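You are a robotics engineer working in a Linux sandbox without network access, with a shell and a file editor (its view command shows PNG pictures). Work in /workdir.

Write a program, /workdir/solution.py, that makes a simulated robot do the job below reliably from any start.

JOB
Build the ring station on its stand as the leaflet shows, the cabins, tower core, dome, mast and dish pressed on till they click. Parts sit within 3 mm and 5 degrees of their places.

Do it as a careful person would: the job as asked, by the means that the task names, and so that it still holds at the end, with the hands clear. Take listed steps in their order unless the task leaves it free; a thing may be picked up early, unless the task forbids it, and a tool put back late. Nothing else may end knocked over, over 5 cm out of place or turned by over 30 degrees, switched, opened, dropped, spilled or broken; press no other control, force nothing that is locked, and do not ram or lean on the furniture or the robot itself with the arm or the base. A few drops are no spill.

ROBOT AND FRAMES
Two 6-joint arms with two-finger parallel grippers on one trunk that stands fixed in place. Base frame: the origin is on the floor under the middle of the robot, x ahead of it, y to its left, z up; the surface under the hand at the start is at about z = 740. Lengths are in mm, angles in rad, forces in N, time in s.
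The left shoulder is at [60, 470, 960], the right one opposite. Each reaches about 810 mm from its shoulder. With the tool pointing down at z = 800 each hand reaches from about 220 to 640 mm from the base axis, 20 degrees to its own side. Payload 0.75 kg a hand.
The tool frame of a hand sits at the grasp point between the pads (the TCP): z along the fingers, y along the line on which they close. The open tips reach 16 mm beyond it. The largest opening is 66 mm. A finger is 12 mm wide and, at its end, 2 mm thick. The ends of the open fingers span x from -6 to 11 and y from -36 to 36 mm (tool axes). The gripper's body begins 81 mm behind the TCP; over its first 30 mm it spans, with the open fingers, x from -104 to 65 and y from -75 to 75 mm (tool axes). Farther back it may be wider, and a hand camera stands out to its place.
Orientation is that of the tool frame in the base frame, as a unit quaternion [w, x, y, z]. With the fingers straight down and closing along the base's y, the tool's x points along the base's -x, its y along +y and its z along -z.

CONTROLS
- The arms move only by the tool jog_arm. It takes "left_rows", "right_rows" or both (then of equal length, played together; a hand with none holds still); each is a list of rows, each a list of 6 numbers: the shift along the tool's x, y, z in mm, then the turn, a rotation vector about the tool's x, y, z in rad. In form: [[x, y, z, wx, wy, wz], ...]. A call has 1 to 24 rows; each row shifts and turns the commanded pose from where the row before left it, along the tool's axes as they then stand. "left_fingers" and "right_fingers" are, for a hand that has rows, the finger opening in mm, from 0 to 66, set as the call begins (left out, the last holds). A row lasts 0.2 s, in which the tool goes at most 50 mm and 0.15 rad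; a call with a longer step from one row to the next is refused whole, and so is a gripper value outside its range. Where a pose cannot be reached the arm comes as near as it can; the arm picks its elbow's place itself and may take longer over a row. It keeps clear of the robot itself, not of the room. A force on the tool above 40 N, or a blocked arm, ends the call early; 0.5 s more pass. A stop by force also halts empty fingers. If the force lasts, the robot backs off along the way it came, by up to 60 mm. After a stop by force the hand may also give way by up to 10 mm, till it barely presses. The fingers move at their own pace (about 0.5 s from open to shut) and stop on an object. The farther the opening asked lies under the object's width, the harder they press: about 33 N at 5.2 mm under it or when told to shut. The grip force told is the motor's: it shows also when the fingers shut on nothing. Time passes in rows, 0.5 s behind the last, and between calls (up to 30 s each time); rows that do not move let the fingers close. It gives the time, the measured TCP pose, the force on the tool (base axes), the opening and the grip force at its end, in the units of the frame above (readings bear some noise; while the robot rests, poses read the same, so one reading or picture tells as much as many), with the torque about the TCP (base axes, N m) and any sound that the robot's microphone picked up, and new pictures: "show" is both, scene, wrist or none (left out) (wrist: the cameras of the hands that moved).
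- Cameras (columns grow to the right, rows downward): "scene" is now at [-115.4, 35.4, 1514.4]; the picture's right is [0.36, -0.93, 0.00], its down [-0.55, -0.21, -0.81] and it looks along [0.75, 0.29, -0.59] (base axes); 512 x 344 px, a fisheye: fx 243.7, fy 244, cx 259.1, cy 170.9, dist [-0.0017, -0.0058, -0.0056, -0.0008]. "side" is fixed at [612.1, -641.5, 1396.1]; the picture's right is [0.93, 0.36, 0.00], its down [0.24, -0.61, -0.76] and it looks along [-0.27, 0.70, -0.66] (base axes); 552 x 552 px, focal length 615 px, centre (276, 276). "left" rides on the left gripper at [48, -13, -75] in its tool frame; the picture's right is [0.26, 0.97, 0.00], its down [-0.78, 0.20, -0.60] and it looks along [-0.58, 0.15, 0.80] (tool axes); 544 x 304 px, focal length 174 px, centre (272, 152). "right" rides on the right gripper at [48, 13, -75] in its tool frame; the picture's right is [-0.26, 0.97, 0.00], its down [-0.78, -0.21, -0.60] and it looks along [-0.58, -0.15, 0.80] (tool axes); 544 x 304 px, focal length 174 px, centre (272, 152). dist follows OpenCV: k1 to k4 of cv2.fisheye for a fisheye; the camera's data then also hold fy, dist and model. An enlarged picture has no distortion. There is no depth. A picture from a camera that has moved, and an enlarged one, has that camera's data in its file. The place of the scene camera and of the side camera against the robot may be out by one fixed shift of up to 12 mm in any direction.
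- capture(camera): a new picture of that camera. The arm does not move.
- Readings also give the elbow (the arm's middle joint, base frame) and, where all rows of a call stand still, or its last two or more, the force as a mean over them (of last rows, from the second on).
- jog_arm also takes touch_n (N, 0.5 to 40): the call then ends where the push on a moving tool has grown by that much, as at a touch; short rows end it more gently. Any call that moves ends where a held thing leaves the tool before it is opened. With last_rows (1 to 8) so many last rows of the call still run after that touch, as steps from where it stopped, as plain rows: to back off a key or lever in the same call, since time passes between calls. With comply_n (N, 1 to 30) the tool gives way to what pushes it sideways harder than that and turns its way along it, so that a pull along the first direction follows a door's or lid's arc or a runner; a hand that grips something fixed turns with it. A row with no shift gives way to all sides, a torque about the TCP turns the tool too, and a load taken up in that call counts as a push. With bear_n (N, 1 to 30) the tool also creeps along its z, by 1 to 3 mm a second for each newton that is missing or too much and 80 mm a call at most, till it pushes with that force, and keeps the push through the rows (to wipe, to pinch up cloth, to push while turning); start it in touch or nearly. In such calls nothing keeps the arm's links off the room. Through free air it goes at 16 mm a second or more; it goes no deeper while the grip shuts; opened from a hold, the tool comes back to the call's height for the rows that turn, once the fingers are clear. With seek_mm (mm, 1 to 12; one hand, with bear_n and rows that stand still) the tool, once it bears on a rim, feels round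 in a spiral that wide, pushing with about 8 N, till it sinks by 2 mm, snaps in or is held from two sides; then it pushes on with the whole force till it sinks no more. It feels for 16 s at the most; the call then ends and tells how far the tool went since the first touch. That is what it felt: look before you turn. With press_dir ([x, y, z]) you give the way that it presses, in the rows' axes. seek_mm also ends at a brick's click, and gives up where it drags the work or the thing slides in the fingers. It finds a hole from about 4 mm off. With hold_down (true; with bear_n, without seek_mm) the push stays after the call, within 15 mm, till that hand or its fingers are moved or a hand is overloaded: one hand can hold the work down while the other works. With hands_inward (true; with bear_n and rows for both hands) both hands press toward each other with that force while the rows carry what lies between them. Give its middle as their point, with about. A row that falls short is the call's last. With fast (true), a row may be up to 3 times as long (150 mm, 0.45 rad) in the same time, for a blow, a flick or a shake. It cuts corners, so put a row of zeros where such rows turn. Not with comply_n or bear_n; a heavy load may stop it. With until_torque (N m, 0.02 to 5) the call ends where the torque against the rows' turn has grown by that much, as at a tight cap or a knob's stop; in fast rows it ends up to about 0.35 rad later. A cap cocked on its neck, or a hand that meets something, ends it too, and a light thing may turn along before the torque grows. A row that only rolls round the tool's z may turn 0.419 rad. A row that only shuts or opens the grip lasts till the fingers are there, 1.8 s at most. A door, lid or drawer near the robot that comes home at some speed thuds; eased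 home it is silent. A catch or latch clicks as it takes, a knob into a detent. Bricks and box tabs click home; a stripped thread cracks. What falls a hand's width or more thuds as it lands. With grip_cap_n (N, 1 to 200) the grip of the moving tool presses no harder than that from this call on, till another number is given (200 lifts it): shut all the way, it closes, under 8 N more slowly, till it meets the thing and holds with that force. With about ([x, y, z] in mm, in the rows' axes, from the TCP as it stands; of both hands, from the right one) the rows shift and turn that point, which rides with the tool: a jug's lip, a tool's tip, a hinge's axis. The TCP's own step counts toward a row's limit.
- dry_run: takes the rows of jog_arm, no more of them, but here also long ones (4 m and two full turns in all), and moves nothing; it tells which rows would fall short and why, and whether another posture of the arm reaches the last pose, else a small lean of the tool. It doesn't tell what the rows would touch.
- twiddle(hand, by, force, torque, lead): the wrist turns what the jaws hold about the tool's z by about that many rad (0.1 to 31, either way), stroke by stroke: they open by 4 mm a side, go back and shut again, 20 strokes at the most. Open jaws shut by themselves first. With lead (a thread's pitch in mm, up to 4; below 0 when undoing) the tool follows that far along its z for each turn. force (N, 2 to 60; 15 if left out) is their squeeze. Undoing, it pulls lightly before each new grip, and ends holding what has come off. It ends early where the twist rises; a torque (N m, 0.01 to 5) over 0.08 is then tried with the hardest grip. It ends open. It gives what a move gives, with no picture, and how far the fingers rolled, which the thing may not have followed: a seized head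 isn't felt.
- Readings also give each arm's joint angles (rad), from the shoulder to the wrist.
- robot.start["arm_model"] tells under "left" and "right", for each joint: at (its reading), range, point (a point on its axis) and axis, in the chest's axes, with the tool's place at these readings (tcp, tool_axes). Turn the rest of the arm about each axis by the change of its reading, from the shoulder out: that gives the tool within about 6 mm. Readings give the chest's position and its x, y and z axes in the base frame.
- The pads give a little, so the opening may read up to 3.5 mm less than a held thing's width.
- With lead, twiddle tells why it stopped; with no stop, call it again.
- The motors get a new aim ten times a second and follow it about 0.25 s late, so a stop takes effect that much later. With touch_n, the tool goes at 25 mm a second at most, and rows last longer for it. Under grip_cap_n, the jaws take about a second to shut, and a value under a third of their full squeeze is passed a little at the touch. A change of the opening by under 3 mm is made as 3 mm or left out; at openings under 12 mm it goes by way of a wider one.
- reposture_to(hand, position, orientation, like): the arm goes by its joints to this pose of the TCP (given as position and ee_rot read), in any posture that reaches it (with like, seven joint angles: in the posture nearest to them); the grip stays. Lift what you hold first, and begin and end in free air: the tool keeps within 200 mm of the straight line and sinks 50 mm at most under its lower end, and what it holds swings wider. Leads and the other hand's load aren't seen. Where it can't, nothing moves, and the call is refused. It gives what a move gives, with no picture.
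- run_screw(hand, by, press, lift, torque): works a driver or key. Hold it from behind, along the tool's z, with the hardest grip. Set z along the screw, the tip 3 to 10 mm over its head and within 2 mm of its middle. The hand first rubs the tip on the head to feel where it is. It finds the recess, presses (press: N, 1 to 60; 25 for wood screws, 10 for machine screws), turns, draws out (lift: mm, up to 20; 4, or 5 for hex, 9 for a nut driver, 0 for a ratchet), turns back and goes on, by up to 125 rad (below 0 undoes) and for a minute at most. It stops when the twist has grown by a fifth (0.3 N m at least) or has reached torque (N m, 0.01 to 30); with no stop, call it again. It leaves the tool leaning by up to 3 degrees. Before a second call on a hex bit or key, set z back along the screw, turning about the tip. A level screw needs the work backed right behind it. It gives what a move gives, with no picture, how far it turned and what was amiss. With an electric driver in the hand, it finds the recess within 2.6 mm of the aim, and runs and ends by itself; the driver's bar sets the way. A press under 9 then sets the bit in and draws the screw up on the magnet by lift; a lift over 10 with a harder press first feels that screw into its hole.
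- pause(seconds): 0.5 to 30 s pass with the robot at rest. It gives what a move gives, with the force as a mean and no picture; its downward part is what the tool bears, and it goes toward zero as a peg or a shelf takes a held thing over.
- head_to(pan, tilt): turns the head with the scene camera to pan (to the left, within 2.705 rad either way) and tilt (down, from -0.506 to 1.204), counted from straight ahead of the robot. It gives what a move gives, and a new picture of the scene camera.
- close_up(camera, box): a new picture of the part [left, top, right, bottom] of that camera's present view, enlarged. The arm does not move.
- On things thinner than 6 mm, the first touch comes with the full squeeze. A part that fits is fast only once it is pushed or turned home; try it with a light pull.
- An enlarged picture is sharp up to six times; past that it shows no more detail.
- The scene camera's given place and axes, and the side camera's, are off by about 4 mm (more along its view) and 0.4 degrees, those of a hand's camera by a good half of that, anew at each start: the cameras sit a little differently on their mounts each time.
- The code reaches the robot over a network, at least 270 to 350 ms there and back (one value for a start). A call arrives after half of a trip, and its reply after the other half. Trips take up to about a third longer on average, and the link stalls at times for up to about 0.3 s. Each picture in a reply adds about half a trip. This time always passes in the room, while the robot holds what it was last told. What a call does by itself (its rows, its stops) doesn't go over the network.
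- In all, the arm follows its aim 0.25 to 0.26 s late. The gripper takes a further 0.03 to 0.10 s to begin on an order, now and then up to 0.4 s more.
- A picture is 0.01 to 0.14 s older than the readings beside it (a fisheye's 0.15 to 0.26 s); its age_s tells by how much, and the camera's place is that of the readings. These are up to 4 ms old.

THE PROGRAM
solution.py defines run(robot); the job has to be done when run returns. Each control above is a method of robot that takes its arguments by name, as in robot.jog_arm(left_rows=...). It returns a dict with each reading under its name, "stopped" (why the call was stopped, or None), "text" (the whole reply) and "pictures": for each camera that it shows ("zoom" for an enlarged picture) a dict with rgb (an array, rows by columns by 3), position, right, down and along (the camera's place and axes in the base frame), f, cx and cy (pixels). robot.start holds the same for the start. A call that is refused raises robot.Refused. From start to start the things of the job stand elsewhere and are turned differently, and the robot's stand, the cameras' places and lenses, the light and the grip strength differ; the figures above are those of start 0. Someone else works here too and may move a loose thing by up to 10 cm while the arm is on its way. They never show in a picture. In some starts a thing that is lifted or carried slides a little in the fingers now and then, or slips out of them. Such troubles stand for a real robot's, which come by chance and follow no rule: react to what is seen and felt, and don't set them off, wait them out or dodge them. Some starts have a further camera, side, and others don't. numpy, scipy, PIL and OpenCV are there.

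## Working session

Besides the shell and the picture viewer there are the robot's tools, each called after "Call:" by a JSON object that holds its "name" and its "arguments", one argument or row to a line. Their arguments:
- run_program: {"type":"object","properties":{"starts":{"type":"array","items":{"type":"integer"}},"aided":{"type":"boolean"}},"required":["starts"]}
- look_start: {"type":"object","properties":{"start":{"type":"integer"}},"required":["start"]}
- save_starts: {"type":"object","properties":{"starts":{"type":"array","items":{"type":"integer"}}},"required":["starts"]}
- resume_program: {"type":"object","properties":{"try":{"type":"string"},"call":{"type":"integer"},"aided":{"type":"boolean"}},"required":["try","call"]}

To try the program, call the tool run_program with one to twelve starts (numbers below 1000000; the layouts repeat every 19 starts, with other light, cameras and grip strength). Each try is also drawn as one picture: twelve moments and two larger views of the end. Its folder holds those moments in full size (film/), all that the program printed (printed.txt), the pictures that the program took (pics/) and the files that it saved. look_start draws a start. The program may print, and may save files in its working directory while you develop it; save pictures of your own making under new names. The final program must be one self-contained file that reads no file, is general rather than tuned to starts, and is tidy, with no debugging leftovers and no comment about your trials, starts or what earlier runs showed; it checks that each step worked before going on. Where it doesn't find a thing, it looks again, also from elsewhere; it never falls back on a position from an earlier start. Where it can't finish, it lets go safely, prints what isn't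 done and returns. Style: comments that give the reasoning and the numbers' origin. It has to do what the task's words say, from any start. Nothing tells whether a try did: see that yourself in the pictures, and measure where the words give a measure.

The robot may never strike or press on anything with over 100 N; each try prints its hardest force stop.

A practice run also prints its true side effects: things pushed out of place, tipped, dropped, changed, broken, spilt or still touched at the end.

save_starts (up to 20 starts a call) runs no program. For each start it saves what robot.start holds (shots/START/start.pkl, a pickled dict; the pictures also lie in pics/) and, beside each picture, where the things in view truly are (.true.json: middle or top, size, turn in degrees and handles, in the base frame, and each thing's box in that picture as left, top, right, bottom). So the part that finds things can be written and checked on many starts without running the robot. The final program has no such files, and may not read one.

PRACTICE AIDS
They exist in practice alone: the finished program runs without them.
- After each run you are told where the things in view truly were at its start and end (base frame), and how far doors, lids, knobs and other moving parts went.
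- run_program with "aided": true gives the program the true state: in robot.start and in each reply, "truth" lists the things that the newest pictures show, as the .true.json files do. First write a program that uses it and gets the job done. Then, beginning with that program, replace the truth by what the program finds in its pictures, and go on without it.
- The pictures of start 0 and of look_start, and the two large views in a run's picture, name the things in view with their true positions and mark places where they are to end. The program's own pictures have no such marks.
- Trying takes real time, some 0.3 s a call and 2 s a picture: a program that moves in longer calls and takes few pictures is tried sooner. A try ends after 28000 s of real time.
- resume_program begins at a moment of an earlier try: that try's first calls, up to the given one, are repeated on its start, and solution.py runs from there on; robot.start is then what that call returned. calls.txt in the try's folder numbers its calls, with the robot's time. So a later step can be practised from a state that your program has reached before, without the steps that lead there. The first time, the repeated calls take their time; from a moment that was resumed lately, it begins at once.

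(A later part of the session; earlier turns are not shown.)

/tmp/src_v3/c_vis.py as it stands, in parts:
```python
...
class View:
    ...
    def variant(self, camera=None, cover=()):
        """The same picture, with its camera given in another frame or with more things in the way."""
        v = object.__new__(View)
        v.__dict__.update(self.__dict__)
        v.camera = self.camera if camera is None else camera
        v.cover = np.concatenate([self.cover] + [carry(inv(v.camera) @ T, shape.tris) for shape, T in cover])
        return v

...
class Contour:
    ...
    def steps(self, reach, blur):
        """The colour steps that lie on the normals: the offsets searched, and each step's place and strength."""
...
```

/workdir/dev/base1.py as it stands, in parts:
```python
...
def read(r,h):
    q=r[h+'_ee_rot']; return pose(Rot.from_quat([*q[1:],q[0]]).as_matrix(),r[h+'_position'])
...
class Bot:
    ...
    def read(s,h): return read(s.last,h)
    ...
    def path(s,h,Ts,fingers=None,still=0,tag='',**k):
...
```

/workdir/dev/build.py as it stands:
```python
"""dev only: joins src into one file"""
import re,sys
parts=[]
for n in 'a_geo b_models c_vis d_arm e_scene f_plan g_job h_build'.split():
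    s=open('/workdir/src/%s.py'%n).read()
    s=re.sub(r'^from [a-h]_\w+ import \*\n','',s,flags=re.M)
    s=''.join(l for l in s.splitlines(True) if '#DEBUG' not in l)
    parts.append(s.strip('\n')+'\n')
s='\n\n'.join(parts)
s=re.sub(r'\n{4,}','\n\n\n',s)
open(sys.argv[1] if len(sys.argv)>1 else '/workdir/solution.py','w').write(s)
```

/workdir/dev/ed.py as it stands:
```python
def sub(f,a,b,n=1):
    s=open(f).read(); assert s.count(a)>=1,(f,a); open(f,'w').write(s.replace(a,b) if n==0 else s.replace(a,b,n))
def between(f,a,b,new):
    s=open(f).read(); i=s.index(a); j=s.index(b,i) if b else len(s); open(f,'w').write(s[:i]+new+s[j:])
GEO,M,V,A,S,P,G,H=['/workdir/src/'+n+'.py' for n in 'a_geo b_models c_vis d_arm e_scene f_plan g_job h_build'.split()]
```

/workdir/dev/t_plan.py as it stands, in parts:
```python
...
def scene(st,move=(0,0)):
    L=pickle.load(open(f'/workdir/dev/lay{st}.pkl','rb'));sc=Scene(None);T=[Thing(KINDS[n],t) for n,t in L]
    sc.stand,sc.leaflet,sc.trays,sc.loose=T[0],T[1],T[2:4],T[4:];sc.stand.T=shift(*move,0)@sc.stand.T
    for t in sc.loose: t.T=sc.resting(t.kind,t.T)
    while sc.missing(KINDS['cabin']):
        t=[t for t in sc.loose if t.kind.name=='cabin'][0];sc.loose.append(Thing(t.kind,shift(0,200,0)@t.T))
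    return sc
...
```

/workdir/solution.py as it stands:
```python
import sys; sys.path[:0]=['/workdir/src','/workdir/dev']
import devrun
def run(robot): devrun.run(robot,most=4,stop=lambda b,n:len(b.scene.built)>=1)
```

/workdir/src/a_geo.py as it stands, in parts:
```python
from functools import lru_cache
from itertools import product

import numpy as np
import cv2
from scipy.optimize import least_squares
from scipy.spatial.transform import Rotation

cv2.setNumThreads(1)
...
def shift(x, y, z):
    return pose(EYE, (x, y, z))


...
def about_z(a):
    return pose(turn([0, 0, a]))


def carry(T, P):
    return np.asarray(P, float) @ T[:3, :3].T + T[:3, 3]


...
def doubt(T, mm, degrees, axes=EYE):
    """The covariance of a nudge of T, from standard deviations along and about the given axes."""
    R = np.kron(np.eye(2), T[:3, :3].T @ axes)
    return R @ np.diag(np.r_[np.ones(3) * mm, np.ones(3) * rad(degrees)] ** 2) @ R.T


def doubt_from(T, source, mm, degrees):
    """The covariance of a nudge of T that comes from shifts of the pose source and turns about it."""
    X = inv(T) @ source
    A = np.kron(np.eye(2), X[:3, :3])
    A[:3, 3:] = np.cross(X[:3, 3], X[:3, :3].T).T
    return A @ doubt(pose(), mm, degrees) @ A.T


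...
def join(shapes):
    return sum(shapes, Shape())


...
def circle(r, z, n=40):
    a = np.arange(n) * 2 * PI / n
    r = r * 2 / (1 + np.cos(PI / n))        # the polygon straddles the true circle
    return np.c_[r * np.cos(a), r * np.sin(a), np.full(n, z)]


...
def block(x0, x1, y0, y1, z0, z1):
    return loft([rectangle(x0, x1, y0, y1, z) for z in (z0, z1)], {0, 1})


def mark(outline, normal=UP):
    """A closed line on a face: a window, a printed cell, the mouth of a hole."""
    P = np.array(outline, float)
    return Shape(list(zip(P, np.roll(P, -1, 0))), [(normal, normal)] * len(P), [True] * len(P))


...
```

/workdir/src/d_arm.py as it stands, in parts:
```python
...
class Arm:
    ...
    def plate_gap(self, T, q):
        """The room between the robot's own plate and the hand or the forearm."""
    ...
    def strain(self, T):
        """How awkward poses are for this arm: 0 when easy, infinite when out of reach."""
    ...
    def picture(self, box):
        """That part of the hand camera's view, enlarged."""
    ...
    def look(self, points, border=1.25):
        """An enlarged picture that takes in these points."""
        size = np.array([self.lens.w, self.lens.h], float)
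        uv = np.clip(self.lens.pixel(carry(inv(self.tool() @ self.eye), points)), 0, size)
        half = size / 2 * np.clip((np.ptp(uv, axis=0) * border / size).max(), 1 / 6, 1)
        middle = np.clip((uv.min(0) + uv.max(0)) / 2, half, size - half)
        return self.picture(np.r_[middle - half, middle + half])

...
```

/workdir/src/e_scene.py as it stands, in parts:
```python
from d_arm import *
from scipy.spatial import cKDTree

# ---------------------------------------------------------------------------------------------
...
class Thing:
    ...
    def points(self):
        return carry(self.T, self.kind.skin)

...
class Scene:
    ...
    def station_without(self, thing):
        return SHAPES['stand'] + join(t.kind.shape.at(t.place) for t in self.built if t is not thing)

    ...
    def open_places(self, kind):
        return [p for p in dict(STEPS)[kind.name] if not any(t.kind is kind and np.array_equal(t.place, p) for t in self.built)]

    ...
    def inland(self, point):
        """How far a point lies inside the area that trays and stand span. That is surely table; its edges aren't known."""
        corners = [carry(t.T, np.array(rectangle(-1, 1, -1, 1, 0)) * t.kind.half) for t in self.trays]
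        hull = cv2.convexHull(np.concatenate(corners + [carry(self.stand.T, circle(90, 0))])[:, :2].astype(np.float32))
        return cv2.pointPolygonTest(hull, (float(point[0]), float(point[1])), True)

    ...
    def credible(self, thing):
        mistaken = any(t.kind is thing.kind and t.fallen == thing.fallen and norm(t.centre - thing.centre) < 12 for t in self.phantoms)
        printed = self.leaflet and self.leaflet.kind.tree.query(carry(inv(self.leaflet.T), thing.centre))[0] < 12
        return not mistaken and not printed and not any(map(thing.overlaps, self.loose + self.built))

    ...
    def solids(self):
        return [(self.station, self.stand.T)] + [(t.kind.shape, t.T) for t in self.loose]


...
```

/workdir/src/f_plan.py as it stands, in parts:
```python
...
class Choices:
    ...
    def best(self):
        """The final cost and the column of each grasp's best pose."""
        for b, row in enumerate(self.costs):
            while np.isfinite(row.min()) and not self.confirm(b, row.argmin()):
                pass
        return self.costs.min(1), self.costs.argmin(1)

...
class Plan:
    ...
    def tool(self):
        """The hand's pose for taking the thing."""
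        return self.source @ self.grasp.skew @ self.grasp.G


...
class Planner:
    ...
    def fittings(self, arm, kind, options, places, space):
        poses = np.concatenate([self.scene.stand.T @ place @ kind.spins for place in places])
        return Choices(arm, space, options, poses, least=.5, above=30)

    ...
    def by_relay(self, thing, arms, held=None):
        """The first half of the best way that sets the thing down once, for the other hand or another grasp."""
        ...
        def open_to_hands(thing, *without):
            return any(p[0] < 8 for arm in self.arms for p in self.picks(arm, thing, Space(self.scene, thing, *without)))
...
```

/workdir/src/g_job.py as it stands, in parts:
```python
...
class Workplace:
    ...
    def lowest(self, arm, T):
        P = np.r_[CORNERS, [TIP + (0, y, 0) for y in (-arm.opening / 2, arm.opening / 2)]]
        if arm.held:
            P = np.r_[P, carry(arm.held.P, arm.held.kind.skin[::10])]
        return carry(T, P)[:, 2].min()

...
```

```bash
cd /workdir; sed -n 331,620p src/h_build.py; cat dev/devrun.py
```

```text
        within = np.array([.3, .3, .6, .008, .008, .05 if kind.symmetry == ROUND else .35 / kind.radius])

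        def height():
            return -arm.miss(seat, foot)[2]
        for goal in heights:
            if height() > goal + .5:
                arm.step(shift(0, 0, goal) @ seat, foot, within, free=False)
                say('lowered', goal, arm.miss(seat, foot) * DEGREES, arm.force)    #DEBUG
        for force in forces:
            if height() < heights[-1] + 1.3:
                break
            arm.bear(shift(0, 0, height()) @ seat, foot, -force * UP)
            say('pushed', force, arm.miss(seat, foot) * DEGREES, arm.force)    #DEBUG
        return height() < heights[-1] + 1.3

    def press(self, arm, T, point, forces):
        """Bears down with that point of the tool, at about T, ever harder until a click is heard."""
        clicks = arm.clicks
        # The ring overhangs the stand's foot by 20 mm; a push that slants inward there keeps it from tipping.
        out = (carry(T, point) - self.scene.stand.T[:3, 3]) * (1, 1, 0)
        way = -UP - .18 * unit(out) * (norm(out) > 60)
        for force in forces:
            height = -arm.miss(T, point)[2]
            if arm.clicks > clicks or height < -4:
                break
            arm.bear(shift(0, 0, height) @ T, point, force * way)
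            say('pressed', force, arm.miss(T, point) * DEGREES, arm.force)    #DEBUG
        arm.bear(shift(0, 0, -arm.miss(T, point)[2]) @ T, point, 0 * way)
        say('relaxed', arm.miss(T, point) * DEGREES, arm.force)    #DEBUG

    def thread(self, arm, seat):
        """Lowers the lined-up part onto its pegs. Gives the seat as they define it, or None if the part sticks."""
        kind, foot = arm.held.kind, arm.held.P[:3, 3]
        if not self.lower(arm, seat, kind.entry + np.array([1, -1.5, -4.5]), (3, 6)):
            return None
        seat, end = shift(*-arm.miss(seat, foot)[:2], 0) @ seat, 3 if kind.clicks else .5
        self.lower(arm, seat, np.r_[np.arange(kind.entry - 8, end + 1.5, -4), end], (5, 10))
        height, before = -arm.miss(seat, foot)[2], arm.held.P
        if height < 4.3:
            return seat
        # A part that has gone well down without giving in the fingers is on its pegs and merely binds there.
        self.see_held(arm)
        return seat if height < kind.entry - 7 and not differ(before, arm.held.P, 2.5, 3) else None

    def fit_in(self, arm, plan):
        """Lines the held part up with its place, lowers it onto its pegs and presses it home."""
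        scene, held, kind, thing = self.scene, arm.held, arm.held.kind, arm.held.thing
        place, clicks = inv(scene.stand.T) @ plan.target, arm.clicks
        for k, (along, across) in enumerate(RETRIES):
            if k % 2 == 0:
                if k:
                    self.hover(arm, arm.tool())
                stand = self.find_station(arm)
            ahead = unit(arm.tool()[:3, :3] @ SIGHT * (1, 1, 0))
            aimed = self.line_up(arm, place, stand, along * ahead + across * np.cross(UP, ahead))
            seat = self.thread(arm, aimed)
            if seat is not None or arm.clicks > clicks:
                break
            arm.rise(kind.entry + 10 + arm.miss(aimed, held.P[:3, 3])[2], 5)
        else:
            thing.failed.append((arm, held.grasp))
            held.balked = True
            raise Trouble(f'the {kind.name} would not go on')
        scene.put_on(thing, plan.place)
        try:
            if arm.clicks == clicks:
                self.press(arm, seat, held.P[:3, 3], CLICK_FORCES if kind.clicks else (4,))
                thing.home = not kind.clicks and arm.miss(seat, held.P[:3, 3])[2] > -2
        finally:
            self.let_go(arm, held.width + 2 * RELEASE)
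            thing.clicked = arm.clicks > clicks
        self.check_fitted(arm, thing)

    def fit_seated(self, views, thing):
        """Fits a part on its pegs, at any height. views are pairs of a picture and the station's pose in it."""
        kind, others = thing.kind, self.scene.station_without(thing)
        views = [v.variant(inv(stand) @ v.camera, [(others, pose())]) for v, stand in views]
        fits = [Fit(kind.shape, views, shift(0, 0, z) @ thing.place, doubt(thing.place, (.8, .8, 2.5), 2)) for z in np.arange(0, kind.entry, 5)]
        fit = max(fits, key=lambda f: f.score - 3 * abs(f.T[2, 3] - thing.place[2, 3]))       # in doubt, it is seated
        say('placed', kind.name, 'clicked' * thing.clicked, 'match %.2f n %d' % (fit.match, fit.count), apart(thing.place, fit.T) * DEGREES, show=(views[0], [(kind.shape, fit.T)]) if len(views) == 1 else None)    #DEBUG
        return fit

    def check_fitted(self, arm, thing):
        """Looks whether a part is on its pegs, and whether it is all the way down."""
        scene, kind = self.scene, thing.kind
        view = arm.look(np.r_[thing.points(), ball(thing.centre, 45)], 1.2)
        stand = self.see_station(view, scene.stand.T, 2, 1, thing)
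        fit = self.fit_seated([(view, scene.stand.T if stand is None else stand)], thing)
        if fit.match < .45 and not thing.clicked:
            scene.forget(thing)
            self.lost_at = thing.centre
            raise Trouble(f'the {kind.name} is not in its place')
        thing.high = max(0, fit.T[2, 3] - thing.place[2, 3])
        thing.home = thing.home or thing.clicked or thing.high < 2 and not kind.clicks

    def press_home(self, thing):
        """Presses on top of a part that is on its pegs but hasn't clicked or gone right down."""
        thing.pushes += 1
        plan = self.planner.pressing(thing)
        if plan is None:
            raise Trouble(f'the {thing.kind.name} cannot be pressed on')
        arm, place = plan.arm, inv(self.scene.stand.T) @ plan.target
        self.hover(arm, shift(0, 0, thing.high + 12) @ plan.target @ plan.grasp.G)
        arm.grip(plan.grasp.width)
        clicks, T = arm.clicks, self.find_station(arm, thing) @ place @ plan.grasp.G
        self.come_down(arm, shift(0, 0, thing.high + 8) @ T)
        arm.settle(shift(0, 0, thing.high + 3) @ T, TIP, (.4, .4, 1, .02, .02, .03))
        arm.line(shift(0, 0, -1) @ T, 2)
        self.press(arm, T, TIP, CLICK_FORCES if thing.kind.clicks else (5, 10))
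        thing.clicked = thing.clicked or arm.clicks > clicks
        thing.home = not thing.kind.clicks and abs(arm.miss(T, TIP)[2]) < 2
        arm.rise(45, 12)
        arm.grip(40)
        self.check_fitted(arm, thing)


class Builder(Handler):
    """Decides what to do next from what is known, and takes stock anew after any trouble."""

    MOST_TROUBLES, MOST_MOVES = 30, 120

    def __init__(self, robot):
        super().__init__(robot)
        self.scanned = False        # whether the hands have looked over the table since a part was last missed
        self.reviewed = False       # whether they have looked the station over since there was cause to
        self.pops = 0

    def get_clear(self, arm):
        """Eases whatever push the hand is giving, and lifts it from among the parts."""
        if not arm.parked and self.scene.stand and self.lowest(arm, arm.tool()) < self.skyline() - 10:
            arm.command(arm.q - arm.lag(arm.q).mean(0))
            arm.rise(40, 10)

    def take_stock(self):
        """Gets the hands out of the way and surveys the table."""
        for arm in self.arms:
            self.get_clear(arm)
            if arm.held:
                self.still_held(arm)
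        self.clear_view()
        self.reviewed = False
        if self.scene.stand is None:
            self.scene.first_survey()
        elif any(arm.held for arm in self.arms):
            self.scene.move_stand(self.scene.stand_seen())
        else:
            self.scene.survey()
            self.scanned = self.scanned and not self.scene.lacks()

    def search(self, everywhere):
        """Scans the trays, and while parts are lacking, the place where one was missed, the station and the table round it."""
        scene = self.scene
        for point in [self.lost_at] * (self.lost_at is not None) + [scene.stand.centre] * everywhere:
            self.search_around(point)
        spots = [t.centre for t in scene.trays] + [scene.stand.centre + (x, y, 0) for x in (-60, 60) for y in (-60, 60)][::1 if everywhere else 3]
        for k, spot in enumerate([self.lost_at] * (self.lost_at is not None) + spots):
            if scene.lacks() or not scene.built and k < len(scene.trays):
                self.scan(self.arms[int(spot[1] < scene.stand.centre[1])], np.r_[spot[:2], TABLE])
        self.scanned, self.lost_at = True, None

    def seek(self, kind):
        """Looks farther afield for a kind of part that hasn't been found."""
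        self.scene.phantoms = self.scene.phantoms[len(self.scene.phantoms) // 2 + 1:]
        self.clear_view()
        self.scene.survey(ALL_TILES, 400)
        self.search(True)
        if not any(t.kind is kind for t in self.scene.loose):
            raise Trouble(f'no {kind.name} is to be seen')

    def review(self):
        """Looks the station over. What is gone has to be found again, and what stands high pressed."""
        scene = self.scene
        views = self.look_around(scene.stand.T[:3, 3] + 90 * UP, carry(scene.stand.T, scene.station.ends.reshape(-1, 3)), 2)
        views = [(view, self.see_station(view, scene.stand.T, 3, 1.5)) for view in views]
        views = [(view, stand) for view, stand in views if stand is not None]
        if not views:
            raise Trouble('the station is not where it was')
        covered = False      # the tower's highest part vouches for those under it, which it mostly hides
        for thing in scene.built[::-1]:
            in_tower = not thing.place[:2, 3].any()
            if in_tower and covered:
                continue
            fit = self.fit_seated(views, thing)
            high = fit.T[2, 3] - thing.place[2, 3]
            covered = covered or in_tower and fit.match > .55 and high < 2.5
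            if fit.count > 80 and fit.match < .3:
                scene.forget(thing)
                self.scanned = False
            elif fit.count > 80 and fit.match > .55 and high > 2.5:
                thing.high, thing.home = high, False
        self.reviewed = True

    def advance(self):
        """Does the next thing that is needed; False when nothing is left."""
        scene, kind = self.scene, self.scene.due()
        uncalibrated, holding = ([a for a in self.arms if test(a)] for test in (lambda a: not a.calibrated, lambda a: a.held))
        unpressed = [t for t in scene.built if not t.home and t.pushes < 2]
        things = [t for t in scene.loose if t.kind is kind]
        if uncalibrated:
            self.calibrate(uncalibrated[0])
        elif holding:
            self.deliver(self.planner.onward(holding[0], holding[0].held.deliveries < 4 and not holding[0].held.balked))
        elif sum(arm.pops for arm in self.arms) > self.pops:
            # Something has popped off. Whatever is still on its pegs and open from above is pressed again.
            self.review()
            self.pops, clicking = sum(arm.pops for arm in self.arms), [t for t in scene.built if t.kind.clicks]
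            for thing in [t for t in clicking if t.kind.name == 'cabin'] + clicking[-1:]:
                thing.home, thing.pushes = False, 1
        elif unpressed:
            self.press_home(unpressed[0])
        elif scene.built and not self.reviewed:
            self.review()
        elif kind is None:
            return False
        elif not self.scanned:
            self.search(False)
        elif not things:
            self.seek(kind)
        else:
            self.checkpoint(kind.name)    #DEBUG
            self.fetch(things)
        return True

    def fetch(self, things):
        """One move toward fitting one of the things. If none is found, the fingers may next brush past their neighbours."""
        plan = self.planner.plan([t for t in things if t.fallen]) or self.planner.plan(things)      # a fallen one is in the way
        if plan is None or plan.thing.looks > 4:
            self.planner.least = max(self.planner.least - 1.5, -5.5)
            self.scanned = False
            if plan is None:
                thing = min((t for t in things if not t.fallen), key=lambda t: t.merit, default=None)
                if thing:       # it may lie otherwise than it seemed
                    self.scene.forget(thing)
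                    self.search_around(thing.centre)
                raise Trouble(f'no hand can take the {things[0].kind.name}')
        plan = self.approach(plan)
        if plan:
            self.pick(plan)
            self.planner.least = -1.
            self.deliver(plan)
            # Parts that merely lie on their pegs are looked over before the next step locks them in.
            self.reviewed = self.scene.due() is things[0].kind or things[0].kind.clicks and self.scene.due() is not None

    def build(self):
        upset, troubles = self.scene.stand is None, 0
        for _ in range(self.MOST_MOVES):
            try:
                if upset:
                    self.take_stock()
                upset = False
                if not self.advance():
                    break
            except (Trouble, self.robot.Refused) as trouble:
                say('TROUBLE', trouble)    #DEBUG
                upset, troubles = True, troubles + 1
                if troubles == self.MOST_TROUBLES:
                    break

    def finish(self):
        """Sets down what is still held and takes the hands away. If setting down keeps failing, the fingers open where it ended."""
        for attempt, arm in product(range(4), self.arms):
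            try:
                if arm.held and attempt < 2:
                    self.deliver(self.planner.onward(arm, False))
                elif arm.held:
                    self.let_go(arm, 66)
                self.get_clear(arm)
                self.park(arm)
            except (Trouble, self.robot.Refused) as trouble:
                say('TROUBLE', trouble)    #DEBUG
                continue

    def undone(self):
        lines = [f'{len(self.scene.open_places(KINDS[name]))} {name} not fitted' for name, _ in STEPS if self.scene.open_places(KINDS[name])]
        return lines + [f'a {t.kind.name} has not gone home' for t in self.scene.built if not t.home]

    def checkpoint(self, name):    #DEBUG
        pass    #DEBUG


def run(robot):
    builder = Builder(robot)
    try:
        builder.build()
    finally:
        builder.finish()
    print('Not done: ' + '; '.join(builder.undone()) if builder.undone() else 'The station is built.')
"""dev only: runs the Builder with logging, overlays and checkpoints"""
from dv import *
import h_build, g_job, d_arm, traceback, glob, copyreg
from h_build import *
from rec import Rec
class Stop(Exception): pass
Thing.fallen=False
copyreg.pickle(Kind,lambda k:(kind_of,(k.name,)))
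def kind_of(n): return KINDS[n]
def run(robot,stop=None,resume=None,hook=None,most=6,drops=None):
    R=Rec(robot);os.makedirs('dbg',exist_ok=True);Builder.MOST_TROUBLES=most
    def truth_note(word):
        tt=R.__dict__.get('last_truth');b=B[0] if B else None
        if not tt or b is None: return ()
        arm=[x for x in b.arms if x.held]
        if word in('held','lined up','relaxed') and arm: kind=arm[0].held.kind;c=carry(arm[0].tool()@arm[0].held.P,kind.middle)
        elif word=='placed' and b.scene.built: kind=b.scene.built[-1].kind;c=b.scene.built[-1].centre
        else: return ()
        same=[t for t in tt if NAME.get(t['name'])==kind.name];st=[t for t in tt if t['name']=='station stand']
        if not same or not st: return ()
        t=min(same,key=lambda t:norm(t['centre']-c));off=np.r_[st[0]['centre'][:2]-b.scene.stand.T[:2,3],0]
        return ('true',np.round(t['centre']-c-off,1),'t',t['tilt'])
    B=[]
    def say(*a,show=None,keep=None):
        if keep:
            vs,sc,pt=keep;vs=[v.variant() for v in vs];r,sc.robot=sc.robot,None
            for v in vs: v.kept={}
            pickle.dump((vs,sc,pt,R.__dict__.get('last_truth')),open('dbg/%04d_%s.pkl'%(R.n,a[0]),'wb'));sc.robot=r
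        R.say(*a,*truth_note(a[0]))
        if show:
            v,items=show
            cv2.imwrite('dbg/%04d_%s.jpg'%(R.n,a[0]),draw(v,items,2),[1,80])
            w=v.variant();w.kept={};w.cover=w.cover.astype(np.float32);pickle.dump((w,items),open('dbg/%04d_%s.pkl'%(R.n,a[0]),'wb')) if KEEP else None
    h_build.say=g_job.say=d_arm.say=say
    def wire(b,r):
        b.robot=b.scene.robot=r
        for a in b.arms: a.robot=r;a.reply={k:v for k,v in a.reply.items() if k!='pictures'}
    def checkpoint(b,name):
        wire(b,None);pickle.dump(b,open('ck%d.pkl'%R.n,'wb'));wire(b,R);R.say('== checkpoint',name,len(b.scene.built),'cpu %.0f'%time.process_time())
        if stop and stop(b,name): raise Stop
    Builder.checkpoint=checkpoint
    if drops:
        # drops: kind -> list of distances from the stand's axis at which the fingers open in mid-carry
        jog0=Arm.jog
        def jog(arm,rows,opening=None):
            todo=arm.held and drops.get(arm.held.kind.name)
            if todo and opening is None:
                T=arm.tool();c=B[0].scene.stand.T[:2,3]
                for k,row in enumerate(rows):
                    T=nudge(T,np.array(row))
                    if norm(T[:2,3]-c)<todo[0] and T[2,3]>790:
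                        todo.pop(0);R.say('DROP',arm.held.kind.name,T[:3,3],'r %.0f'%norm(T[:2,3]-c))
                        if k>1: jog0(arm,rows[:k-1])
                        jog0(arm,rows[max(k-1,0):k+1],arm.opening+6);jog0(arm,[[0]*6]*3,0);arm.aim=arm.q
                        drops['last']=arm.held.kind.name
                        raise Trouble('injected drop')
            jog0(arm,rows,opening)
        Arm.jog=jog
        take0=Builder.take_stock
        def take(b):
            take0(b)
            if drops.get('last'):
                tt=R.r.capture(camera='scene').get('truth',[]);R.n+=1;c=b.scene.stand.T[:3,3]
                R.say('LANDED',[(np.round(t['centre']-c),round(norm((t['centre']-c)[:2])),t['tilt']) for t in tt if NAME.get(t['name'])==drops['last']]);drops['last']=None
        Builder.take_stock=take
    try:
        if resume:
            b=pickle.load(open(resume,'rb'));wire(b,R);R.n=int(resume.split('ck')[-1][:-4])
        else:
            b=Builder(R)
        B.append(b)
        if hook: hook(b,R)
        else: b.build();b.finish();print(b.undone());R.say('undone',b.undone())
    except Stop: pass
    except Exception: R.say(traceback.format_exc());print(traceback.format_exc()[-600:])
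    import resource
    R.say('end cpu %.0f mem %.0f'%(time.process_time(),resource.getrusage(0).ru_maxrss/1024))
KEEP=True
```

```bash
cd /workdir; python3 - <<'EOF'
import sys; sys.path.insert(0,'/workdir/dev')
from ed import *
sub(GEO,'''from functools import lru_cache
from itertools import product

import numpy as np
import cv2
from scipy.optimize import least_squares
from scipy.spatial.transform import Rotation
''','''"""Builds the ring station on its stand, in the order of the leaflet's steps.

The head camera finds the stand, the trays and the parts by fitting models of them to its picture. The
arms' readings are some mm and degrees off, so each arm is first calibrated on the stand. Then, part by
part, a planner picks a hand and a grasp that serve both for taking the part and for fitting it, if need
be by way of the table. The hand's camera finds the part, checks how it sits in the fingers and lines it
up with its pegs. It is lowered by feel, pressed until it clicks, and looked at again. After any trouble
the hands move clear, the table is surveyed anew, and the work goes on from what is found.
"""

from functools import lru_cache
from itertools import product

import cv2
import numpy as np
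from scipy.optimize import least_squares
from scipy.spatial import cKDTree
from scipy.spatial.transform import Rotation
''')
sub(S,'from scipy.spatial import cKDTree\n','')
sub(H,'''                say('TROUBLE', trouble)    #DEBUG
                upset, troubles = True, troubles + 1
''','''                say('TROUBLE', trouble)    #DEBUG
                print(f'Taking stock: {trouble}.')
                upset, troubles = True, troubles + 1
''')
sub(H,'''                say('TROUBLE', trouble)    #DEBUG
                continue
''','''                say('TROUBLE', trouble)    #DEBUG
                print(f'While clearing away: {trouble}.')
''')
EOF
python3 dev/build.py /tmp/final.py; python3 -m py_compile /tmp/final.py && wc /tmp/final.py; grep -n 'say(\|DEGREES\|checkpoint\|DEBUG' /tmp/final.py; awk 'length>140' /tmp/final.py | wc -l; awk 'length>130' /tmp/final.py | wc -l; awk 'length>120' /tmp/final.py | wc -l; python3 -m pyflakes /tmp/final.py 2>&1 | head; grep -n -B3 -A3 'def run' /tmp/final.py
```

```text
  2578  18450 138513 /tmp/final.py
13
43
106
python3.13: No module named pyflakes
2569-        return lines + [f'a {t.kind.name} has not gone home' for t in self.scene.built if not t.home]
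2570-
2571-
2572:def run(robot):
2573-    builder = Builder(robot)
2574-    try:
2575-        builder.build()
```

```bash
cd /workdir; awk 'length>130 {print FILENAME": "FNR": "length": "$0}' src/*.py | grep -v '#DEBUG'; cat dev/ed.py
```

```text
src/b_models.py: 49: 139:     return block(-20.75, 20.75, -9.85, 9.85, 0, 17.55) + windows + join(stud.at(shift(x, y, 0)) for x in (-12, -4, 4, 12) for y in (-4, 4))
src/b_models.py: 67: 134:         plate += join(wall_mark(x - 6.6, x + 6.6, z - 6.1, z + 6.1, y) for x in (-7.175, 7.175) for z in (27.66, 41.32, 54.98, 68.64))
src/b_models.py: 83: 152:     pegs = join(lathe([(r, 5), (r, top)], 16).at(shift(x, y, 0)) for x, y, r, top in ((26, 50.5, 4.7, 14.5), (-69, 56, 4.7, 13.5), (-69, -57, 2.3, 11)))
src/b_models.py: 90: 143:     frames = [mark([(-.1, y0, 8.3), (-.1, y1, 8.3), (-.1, y1, 96), (-.1, y0, 96)], (-1, 0, 0)) for y0, y1 in ((-203.7, -52.5), (100.3, 203.7))]
src/b_models.py: 102: 137:     'deck': (lathe([(24, 0), (25, 1), (25, 8), (22, 10)], 48, (1, 3)) + mark(circle(6.2, 10)) + mark(circle(6.2, 0), -UP)).painted(BLUE),
src/b_models.py: 104: 135:     'mast': lathe([(1.5, 0), (2.4, .9), (2.4, 9), (7, 9), (7, 11), (4.8, 13), (4.8, 31), (3.8, 35), (2.4, 35), (2.4, 41.1), (1.5, 42)],
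src/c_vis.py: 34: 138:         return self.with_picture(cv2.resize(self.rgb, None, fx=k, fy=k, interpolation=cv2.INTER_AREA), self.f * k, (self.c + .5) * k - .5)
src/d_arm.py: 16: 135: HULL = np.array([(0, 45, -96, 48), (0, -45, -96, 48), (-80, 0, -110, 42), (50, 0, -86, 36), (0, 0, -160, 55), (0, 0, -210, 55)], float)
src/e_scene.py: 40: 144:         return [about_z(2.4 * k) @ about_y(np.arccos(1 - 2 * k / (n - 1))) @ about_z(a) @ shift(*-self.middle) for k in range(n) for a in spins]
src/e_scene.py: 61: 148:          [((0, 0, 10), ACROSS, 19.7, 6, 0), ((0, 0, 10), ALONG, 41.5, 6, .5), ((14, 0, 10), ACROSS, 19.7, 4, 6), ((-14, 0, 10), ACROSS, 19.7, 4, 6)]
src/e_scene.py: 164: 139:         return [t.T @ shift(97, y, TRAY_FLOOR + 1) @ about_z(PI / 2) for t in self.trays if t.kind.name == 'tower_tray' for y in (-45, 45)]
src/e_scene.py: 240: 141:         for name, spots in (('ring_tray', [(450, y + 250)]), ('tower_tray', [(450, y - 240)]), ('leaflet', [(660, y - 120), (660, y + 30)])):
src/e_scene.py: 241: 133:             fit = self.find_large(view, KINDS[name], SKETCHES[name], [(*s, TABLE) for s in spots], rad(np.arange(-16, 17, 2.5)), 140)
src/e_scene.py: 259: 134:         """How many edges of the kind's colour lie round each pixel, outside the solids and the leaflet and off the known outlines."""
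src/e_scene.py: 349: 138:             best = max((t for t in found if t.points()[:, 2].min() > TABLE - 5 and self.credible(t)), key=lambda t: t.merit, default=None)
src/e_scene.py: 356: 135:         mistaken = any(t.kind is thing.kind and t.fallen == thing.fallen and norm(t.centre - thing.centre) < 12 for t in self.phantoms)
src/e_scene.py: 380: 143:         return [(self.station_without(thing) if thing.place is not None else self.station, self.stand.T)] + [(t.kind.shape, t.T) for t in near]
src/f_plan.py: 132: 153:     return [Grasp(G, p[2], p[4] + 1) for p in kind.pinches for _, G in leaning(p, np.roll(p[1], 1), rad(np.arange(0, 360, 12))) if spares(kind, G, p[2])]
src/f_plan.py: 189: 133:         strain = np.maximum(arm.strain(self.tools), arm.strain(shift(0, 0, above) @ self.tools)) if above else arm.strain(self.tools)
src/f_plan.py: 267: 132:             costs, columns = Choices(arm, space, options, poses, self.least, picking=True, way_out=self.scene.way_out(thing)).best()
src/f_plan.py: 268: 133:             out += [(c + g.cost + thing.failures(arm, g), g, poses[k]) for c, g, k in zip(costs, options, columns) if np.isfinite(c)]
src/f_plan.py: 294: 133:             if self.scene.inland(spot) > 25 and space.from_above.query(spot)[0] > 16 and all(norm(p - spot) > 110 for p in shunned) \
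src/f_plan.py: 318: 132:                 costs = self.fittings(arm, kind, options, self.scene.open_places(kind), space).best()[0] + [g.cost for g in options]
src/f_plan.py: 365: 140:                 plan = other.kind is not thing.kind and other.relays < 2 and open_to_hands(thing, other) and self.by_relay(other, self.arms)
src/f_plan.py: 381: 140:             picks = [(cost, g, source, inv(kind.rests[rest]) @ T) for cost, g, source, T in picks if T is not None][:40 if right_it else 10]
src/f_plan.py: 383: 132:             choices = Choices(arm, space, [Grasp(tilt @ g.G, width, 0) for (_, g, _, tilt), width in zip(picks, widths)], spots, 1.)
src/f_plan.py: 430: 136:         poses = np.array([thing.T @ about_z(k * PI / 12) for k in ((5, 6, 7, 17, 18, 19) if thing.kind.name == 'panel' else range(24))])
src/f_plan.py: 432: 137:         return cheapest(Plan(cost, arm, thing, options[b], None, poses[k], thing.place) for arm, (cost, b, k) in zip(self.arms, winners))
src/g_job.py: 47: 132:         """Stops on the way to goal: just over the skyline, so that a part that slips doesn't fall far, and round what is higher."""
src/g_job.py: 113: 133:             tiles = [arm.picture((u, v, u + 190, v + 106)) for u in (92, 262) for v in (0, 90)]       # all that is above the fingers
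src/g_job.py: 147: 136:             moved = [inv(arm.tool(q + d[:6]) @ shift(*d[6:9])) @ stand @ shift(*d[9:11], 0) @ about_z(d[11]) for d in np.eye(12) * 1e-4]
src/g_job.py: 173: 149:             return np.concatenate([x / size] + [weight @ apart(S, inv(arm.tool(q) @ arm.eye) @ poses[k]) for arm, q, S, weight, k in self.sightings])
src/g_job.py: 192: 139:                 fit = locate(scene.station, view, scene.stand.T, cov, 55 if rough else 25, rad([-8, -4, 0, 4, 8] if rough else [-3, 0, 3]))
src/h_build.py: 68: 141:             return fit.match * fit.count / (fit.count + 20) * (norm(carry(fit.T, kind.middle) - thing.centre) < 30) * (1 if grounded else .4)
src/h_build.py: 80: 133:                 guesses = sorted(scene.candidates(small, kind, small.project(thing.centre), kind.free_rests), key=lambda t: -t.merit)
src/h_build.py: 98: 131:             if space.gap(L, 0, 66, False) > 15 and self.lowest(arm, L) > TABLE + 45 and arm.plate_gap(L, q) > 10 and q[4] > LOW[4]:
src/h_build.py: 168: 132:                 view = arm.look(tray.points()).variant(cover=self.scene.solids() + [(arm.held.kind.shape, arm.tool() @ arm.held.P)])
src/h_build.py: 173: 138:                     raised = max((Fit(tray.kind.shape, [view], shift(0, 0, z) @ tray.T, cov) for z in (5, 15, 25)), key=lambda f: f.score)
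src/h_build.py: 199: 143:             cov = doubt_from(P, PADS, (mm, .5 * play, mm), (.12, swing, .12)) + doubt(P, 0, (0, 0, 1.5 * play), (P @ inv(held.source))[:3, :3])
src/h_build.py: 408: 144:         fits = [Fit(kind.shape, views, shift(0, 0, z) @ thing.place, doubt(thing.place, (.8, .8, 2.5), 2)) for z in np.arange(0, kind.entry, 5)]
src/h_build.py: 485: 146:         spots = [t.centre for t in scene.trays] + [scene.stand.centre + (x, y, 0) for x in (-60, 60) for y in (-60, 60)][::1 if everywhere else 3]
src/h_build.py: 591: 132:         """Sets down what is still held and takes the hands away. If setting down keeps failing, the fingers open where it ended."""
src/h_build.py: 605: 141:         lines = [f'{len(self.scene.open_places(KINDS[name]))} {name} not fitted' for name, _ in STEPS if self.scene.open_places(KINDS[name])]
def sub(f,a,b,n=1):
    s=open(f).read(); assert s.count(a)>=1,(f,a); open(f,'w').write(s.replace(a,b) if n==0 else s.replace(a,b,n))
def between(f,a,b,new):
    s=open(f).read(); i=s.index(a); j=s.index(b,i) if b else len(s); open(f,'w').write(s[:i]+new+s[j:])
GEO,M,V,A,S,P,G,H=['/workdir/src/'+n+'.py' for n in 'a_geo b_models c_vis d_arm e_scene f_plan g_job h_build'.split()]
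```

```bash
cd /workdir; cp /tmp/final.py /tmp/final_before.py; python3 - <<'EOF'
import sys; sys.path.insert(0,'/workdir/dev')
from ed import *
def w(f,a,b,ind):
    """break between a and b, continuation indented by ind"""
    sub(f,a+' '+b,a+'\n'+' '*ind+b)
sub(M,"    return block(-20.75, 20.75, -9.85, 9.85, 0, 17.55) + windows + join(stud.at(shift(x, y, 0)) for x in (-12, -4, 4, 12) for y in (-4, 4))",
"    return (block(-20.75, 20.75, -9.85, 9.85, 0, 17.55) + windows\n            + join(stud.at(shift(x, y, 0)) for x in (-12, -4, 4, 12) for y in (-4, 4)))")
w(M,"z + 6.1, y)","for x in (-7.175",22)
w(M,".at(shift(x, y, 0))","for x, y, r, top in",16)
w(M,"(-1, 0, 0))","for y0, y1 in",14)
w(M,"48, (1, 3))","+ mark(circle(6.2, 10))",13)
sub(M,"(4.8, 31), (3.8, 35), (2.4, 35), (2.4, 41.1), (1.5, 42)],\n                  24, (6,))","(4.8, 31), (3.8, 35),\n                   (2.4, 35), (2.4, 41.1), (1.5, 42)], 24, (6,))")
w(V,"interpolation=cv2.INTER_AREA),","self.f * k",33)
w(A,"(50, 0, -86, 36),","(0, 0, -160",17)
w(S,"@ shift(*-self.middle)","for k in range(n) for a",16)
sub(S,"ALONG, 41.5, 6, .5), ((14, 0, 10)","ALONG, 41.5, 6, .5),\n          ((14, 0, 10)")
w(S,"@ about_z(PI / 2)","for t in self.trays if",16)
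w(S,"[(450, y - 240)]),","('leaflet'",28)
w(S,"[(*s, TABLE) for s in spots],","rad(np.arange(-16",34)
sub(S,"How many edges of the kind's colour lie round each pixel, outside the solids and the leaflet and off the known outlines.","How many edges of the kind's colour lie round each pixel, away from the solids, the leaflet and the outlines.")
w(S,"and self.credible(t)),","key=lambda t: t.merit, default=None)",23)
w(S,"norm(t.centre - thing.centre) < 12","for t in self.phantoms",23)
sub(S,"        return [(self.station_without(thing) if thing.place is not None else self.station, self.stand.T)] + [(t.kind.shape, t.T) for t in near]",
"        return ([(self.station_without(thing) if thing.place is not None else self.station, self.stand.T)]\n                + [(t.kind.shape, t.T) for t in near])")
w(P,"for p in kind.pinches","for _, G in leaning",12)
sub(P,"        strain = np.maximum(arm.strain(self.tools), arm.strain(shift(0, 0, above) @ self.tools)) if above else arm.strain(self.tools)",
"        strain = arm.strain(self.tools)\n        if above:\n            strain = np.maximum(strain, arm.strain(shift(0, 0, above) @ self.tools))")
w(P,"self.least, picking=True,","way_out=self.scene",37)
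w(P,"g, poses[k])","for c, g, k in zip",20)
sub(P,"""            if self.scene.inland(spot) > 25 and space.from_above.query(spot)[0] > 16 and all(norm(p - spot) > 110 for p in shunned) \\
                    and all(norm(p - spot) > 50 for p in self.blocked):""",
"""            if (self.scene.inland(spot) > 25 and space.from_above.query(spot)[0] > 16
                    and all(norm(p - spot) > 110 for p in shunned) and all(norm(p - spot) > 50 for p in self.blocked)):""")
sub(P,"                costs = self.fittings(arm, kind, options, self.scene.open_places(kind), space).best()[0] + [g.cost for g in options]",
"                costs = (self.fittings(arm, kind, options, self.scene.open_places(kind), space).best()[0]\n                         + [g.cost for g in options])")
sub(P,"plan = other.kind is not thing.kind and other.relays < 2 and open_to_hands(thing, other) and self.by_relay(other, self.arms)",
"plan = (other.kind is not thing.kind and other.relays < 2 and open_to_hands(thing, other)\n                        and self.by_relay(other, self.arms))")
w(P,"inv(kind.rests[rest]) @ T)","for cost, g, source, T in picks",21)
w(P,"in zip(picks, widths)],","spots, 1.)",30)
w(P,"about_z(k * PI / 12)","for k in ((5, 6, 7",26)
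w(P,"poses[k], thing.place)","for arm, (cost, b, k)",24)
sub(G,"Stops on the way to goal: just over the skyline, so that a part that slips doesn't fall far, and round what is higher.","Stops on the way to goal: just over the skyline, so that a part that slips falls little, and round what is higher.")
sub(G,"for v in (0, 90)]       # all that is above the fingers","for v in (0, 90)]       # all above the fingers")
w(G,"@ about_z(d[11])","for d in np.eye(12)",21)
w(G,"@ poses[k])","for arm, q, S, weight",48)
w(G,"55 if rough else 25,","rad([-8",29)
sub(H,"            return fit.match * fit.count / (fit.count + 20) * (norm(carry(fit.T, kind.middle) - thing.centre) < 30) * (1 if grounded else .4)",
"            near = norm(carry(fit.T, kind.middle) - thing.centre) < 30\n            return fit.match * fit.count / (fit.count + 20) * near * (1 if grounded else .4)")
w(H,"kind.free_rests),","key=lambda t: -t.merit)",33)
sub(H,"            if space.gap(L, 0, 66, False) > 15 and self.lowest(arm, L) > TABLE + 45 and arm.plate_gap(L, q) > 10 and q[4] > LOW[4]:",
"            clear = space.gap(L, 0, 66, False) > 15 and self.lowest(arm, L) > TABLE + 45 and arm.plate_gap(L, q) > 10\n            if clear and q[4] > LOW[4]:")
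sub(H,"                view = arm.look(tray.points()).variant(cover=self.scene.solids() + [(arm.held.kind.shape, arm.tool() @ arm.held.P)])",
"                cover = self.scene.solids() + [(arm.held.kind.shape, arm.tool() @ arm.held.P)]\n                view = arm.look(tray.points()).variant(cover=cover)")
w(H,"for z in (5, 15, 25)),","key=lambda f: f.score)",33)
sub(H,"            cov = doubt_from(P, PADS, (mm, .5 * play, mm), (.12, swing, .12)) + doubt(P, 0, (0, 0, 1.5 * play), (P @ inv(held.source))[:3, :3])",
"            cov = (doubt_from(P, PADS, (mm, .5 * play, mm), (.12, swing, .12))\n                   + doubt(P, 0, (0, 0, 1.5 * play), (P @ inv(held.source))[:3, :3]))")
w(H,"(.8, .8, 2.5), 2))","for z in np.arange",16)
sub(H,"        spots = [t.centre for t in scene.trays] + [scene.stand.centre + (x, y, 0) for x in (-60, 60) for y in (-60, 60)][::1 if everywhere else 3]",
"        quarters = [scene.stand.centre + (x, y, 0) for x in (-60, 60) for y in (-60, 60)]\n        spots = [t.centre for t in scene.trays] + quarters[::1 if everywhere else 3]")
sub(H,"Sets down what is still held and takes the hands away. If setting down keeps failing, the fingers open where it ended.","Sets down what is still held and takes the hands away. If setting down keeps failing, the fingers open there.")
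w(H,"{name} not fitted'","for name, _ in STEPS",17)
EOF
python3 dev/build.py /tmp/final.py; awk 'length>130' /tmp/final.py; python3 - <<'EOF'
import ast,difflib
a,b=(ast.unparse(ast.parse(open(f).read())).splitlines() for f in ('/tmp/final_before.py','/tmp/final.py'))
print('\n'.join(l[:200] for l in difflib.unified_diff(a,b,n=0,lineterm='') if not l.startswith('@@')))
# unused names
import re
s=open('/tmp/final.py').read();t=ast.parse(s)
names=set()
for n in ast.walk(t):
    if isinstance(n,(ast.FunctionDef,ast.ClassDef)): names.add(n.name)
    if isinstance(n,ast.Name) and isinstance(n.ctx,ast.Store): names.add(n.id)
    if isinstance(n,ast.Attribute) and isinstance(n.ctx,ast.Store): names.add(n.attr)
print([n for n in names if len(re.findall(r'\b'+n+r'\b',s))<2])
EOF
cp /tmp/final.py solution.py
```

```text
--- 
+++ 
-        """How many edges of the kind's colour lie round each pixel, outside the solids and the leaflet and off the known outlines."""
+        """How many edges of the kind's colour lie round each pixel, away from the solids, the leaflet and the outlines."""
-        strain = np.maximum(arm.strain(self.tools), arm.strain(shift(0, 0, above) @ self.tools)) if above else arm.strain(self.tools)
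+        strain = arm.strain(self.tools)
+        if above:
+            strain = np.maximum(strain, arm.strain(shift(0, 0, above) @ self.tools))
-        """Stops on the way to goal: just over the skyline, so that a part that slips doesn't fall far, and round what is higher."""
+        """Stops on the way to goal: just over the skyline, so that a part that slips falls little, and round what is higher."""
-            return fit.match * fit.count / (fit.count + 20) * (norm(carry(fit.T, kind.middle) - thing.centre) < 30) * (1 if grounded else 0.4)
+            near = norm(carry(fit.T, kind.middle) - thing.centre) < 30
+            return fit.match * fit.count / (fit.count + 20) * near * (1 if grounded else 0.4)
-            if space.gap(L, 0, 66, False) > 15 and self.lowest(arm, L) > TABLE + 45 and (arm.plate_gap(L, q) > 10) and (q[4] > LOW[4]):
+            clear = space.gap(L, 0, 66, False) > 15 and self.lowest(arm, L) > TABLE + 45 and (arm.plate_gap(L, q) > 10)
+            if clear and q[4] > LOW[4]:
-                view = arm.look(tray.points()).variant(cover=self.scene.solids() + [(arm.held.kind.shape, arm.tool() @ arm.held.P)])
+                cover = self.scene.solids() + [(arm.held.kind.shape, arm.tool() @ arm.held.P)]
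+                view = arm.look(tray.points()).variant(cover=cover)
-        spots = [t.centre for t in scene.trays] + [scene.stand.centre + (x, y, 0) for x in (-60, 60) for y in (-60, 60)][::1 if everywhere else 3]
+        quarters = [scene.stand.centre + (x, y, 0) for x in (-60, 60) for y in (-60, 60)]
+        spots = [t.centre for t in scene.trays] + quarters[::1 if everywhere else 3]
-        """Sets down what is still held and takes the hands away. If setting down keeps failing, the fingers open where it ended."""
+        """Sets down what is still held and takes the hands away. If setting down keeps failing, the fingers open there."""
['__add__']
```

Call:
{"name": "run_program", "arguments": {
  "starts": [51,54]
}}

```text
start 51: the program ran to its end; ended at 1403 s after 934 calls; force stops 0; side effects: none; picture: runs/045_start51/film.png
truly, at the start (base frame, mm): station stand middle [477.0, -59.0, 773.0], turned -92.0 degrees; ring segment middle [550.0, 243.0, 750.0], turned -93.0 degrees; cabin middle [539.0, 129.0, 754.0], turned -93.0 degrees; ring segment middle [492.0, 246.0, 750.0], turned -93.0 degrees; cabin middle [476.0, 133.0, 754.0], turned -93.0 degrees; ring segment middle [434.0, 249.0, 750.0], turned -93.0 degrees; cabin middle [412.0, 136.0, 754.0], turned -93.0 degrees; ring segment middle [376.0, 252.0, 750.0], turned -93.0 degrees; cabin middle [329.0, 195.0, 754.0], turned -10.0 degrees; deck ring middle [472.0, -332.0, 750.0], turned -90.0 degrees; solar panel middle [546.0, -245.0, 785.0], turned -90.0 degrees; solar panel middle [546.0, -335.0, 785.0], turned -90.0 degrees; tower core middle [501.0, -265.0, 759.0], turned 129.0 degrees; dome middle [410.0, -254.0, 756.0], turned -109.0 degrees; mast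 middle [277.0, -368.0, 746.0], turned 131.0 degrees; radar dish middle [346.0, -334.0, 754.0], turned 56.0 degrees
truly, at the end (base frame, mm): station stand middle [476.0, -59.0, 773.0], turned -93.0 degrees; ring segment middle [530.0, -11.0, 793.0], turned -48.0 degrees; cabin middle [480.0, 21.0, 807.0], turned -93.0 degrees; ring segment middle [428.0, -5.0, 793.0], turned 42.0 degrees; cabin middle [472.0, -139.0, 807.0], turned -93.0 degrees; ring segment middle [525.0, -113.0, 793.0], turned -138.0 degrees; cabin middle [396.0, -55.0, 807.0], turned -3.0 degrees; ring segment middle [423.0, -107.0, 793.0], turned 132.0 degrees; cabin middle [556.0, -63.0, 807.0], turned -3.0 degrees; deck ring middle [476.0, -59.0, 837.0], turned 91.0 degrees; solar panel middle [477.0, -11.0, 827.0], turned -93.0 degrees; solar panel middle [472.0, -107.0, 827.0], turned 87.0 degrees; tower core middle [476.0, -59.0, 820.0], turned 174.0 degrees; dome middle [476.0, -59.0, 854.0], turned 39.0 degrees; radar dish middle [476.0, -59.0, 900.0], turned -27.0 degrees
The station is built.

start 54: the program ran to its end; ended at 1408 s after 883 calls; force stops 0; side effects: none; picture: runs/045_start54/film.png
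truly, at the start (base frame, mm): station stand middle [501.0, 41.0, 773.0], turned -94.0 degrees; ring segment middle [725.0, 335.0, 745.0], turned 97.0 degrees; cabin middle [596.0, 212.0, 754.0], turned -90.0 degrees; ring segment middle [542.0, 326.0, 750.0], turned -90.0 degrees; cabin middle [532.0, 212.0, 754.0], turned -90.0 degrees; ring segment middle [484.0, 326.0, 750.0], turned -90.0 degrees; cabin middle [468.0, 212.0, 754.0], turned -90.0 degrees; ring segment middle [386.0, 324.0, 750.0], turned 87.0 degrees; cabin middle [404.0, 212.0, 754.0], turned -90.0 degrees; deck ring middle [522.0, -232.0, 750.0], turned -90.0 degrees; solar panel middle [596.0, -145.0, 785.0], turned -90.0 degrees; solar panel middle [596.0, -235.0, 785.0], turned -90.0 degrees; tower core middle [480.0, -139.0, 759.0], turned -151.0 degrees; dome middle [554.0, -140.0, 756.0], turned -125.0 degrees; mast middle [437.0, -158.0, 751.0], turned -147.0 degrees; radar dish middle [381.0, -260.0, 754.0], turned -1.0 degrees
truly, at the end (base frame, mm): station stand middle [501.0, 41.0, 773.0], turned -95.0 degrees; ring segment middle [548.0, -14.0, 793.0], turned -140.0 degrees; cabin middle [581.0, 34.0, 807.0], turned -5.0 degrees; ring segment middle [455.0, 96.0, 793.0], turned 40.0 degrees; cabin middle [422.0, 48.0, 807.0], turned 175.0 degrees; ring segment middle [557.0, 87.0, 793.0], turned -50.0 degrees; cabin middle [508.0, 121.0, 807.0], turned 85.0 degrees; ring segment middle [446.0, -5.0, 793.0], turned 130.0 degrees; cabin middle [494.0, -39.0, 807.0], turned -95.0 degrees; deck ring middle [501.0, 41.0, 837.0], turned 48.0 degrees; solar panel middle [498.0, -7.0, 827.0], turned -95.0 degrees; solar panel middle [506.0, 89.0, 827.0], turned -95.0 degrees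; tower core middle [501.0, 41.0, 820.0], turned 178.0 degrees; dome middle [501.0, 41.0, 854.0], turned -53.0 degrees; mast middle [501.0, 41.0, 877.0], turned 171.0 degrees; radar dish middle [501.0, 41.0, 900.0], turned 154.0 degrees
Taking stock: the dish has moved.
The station is built.
```

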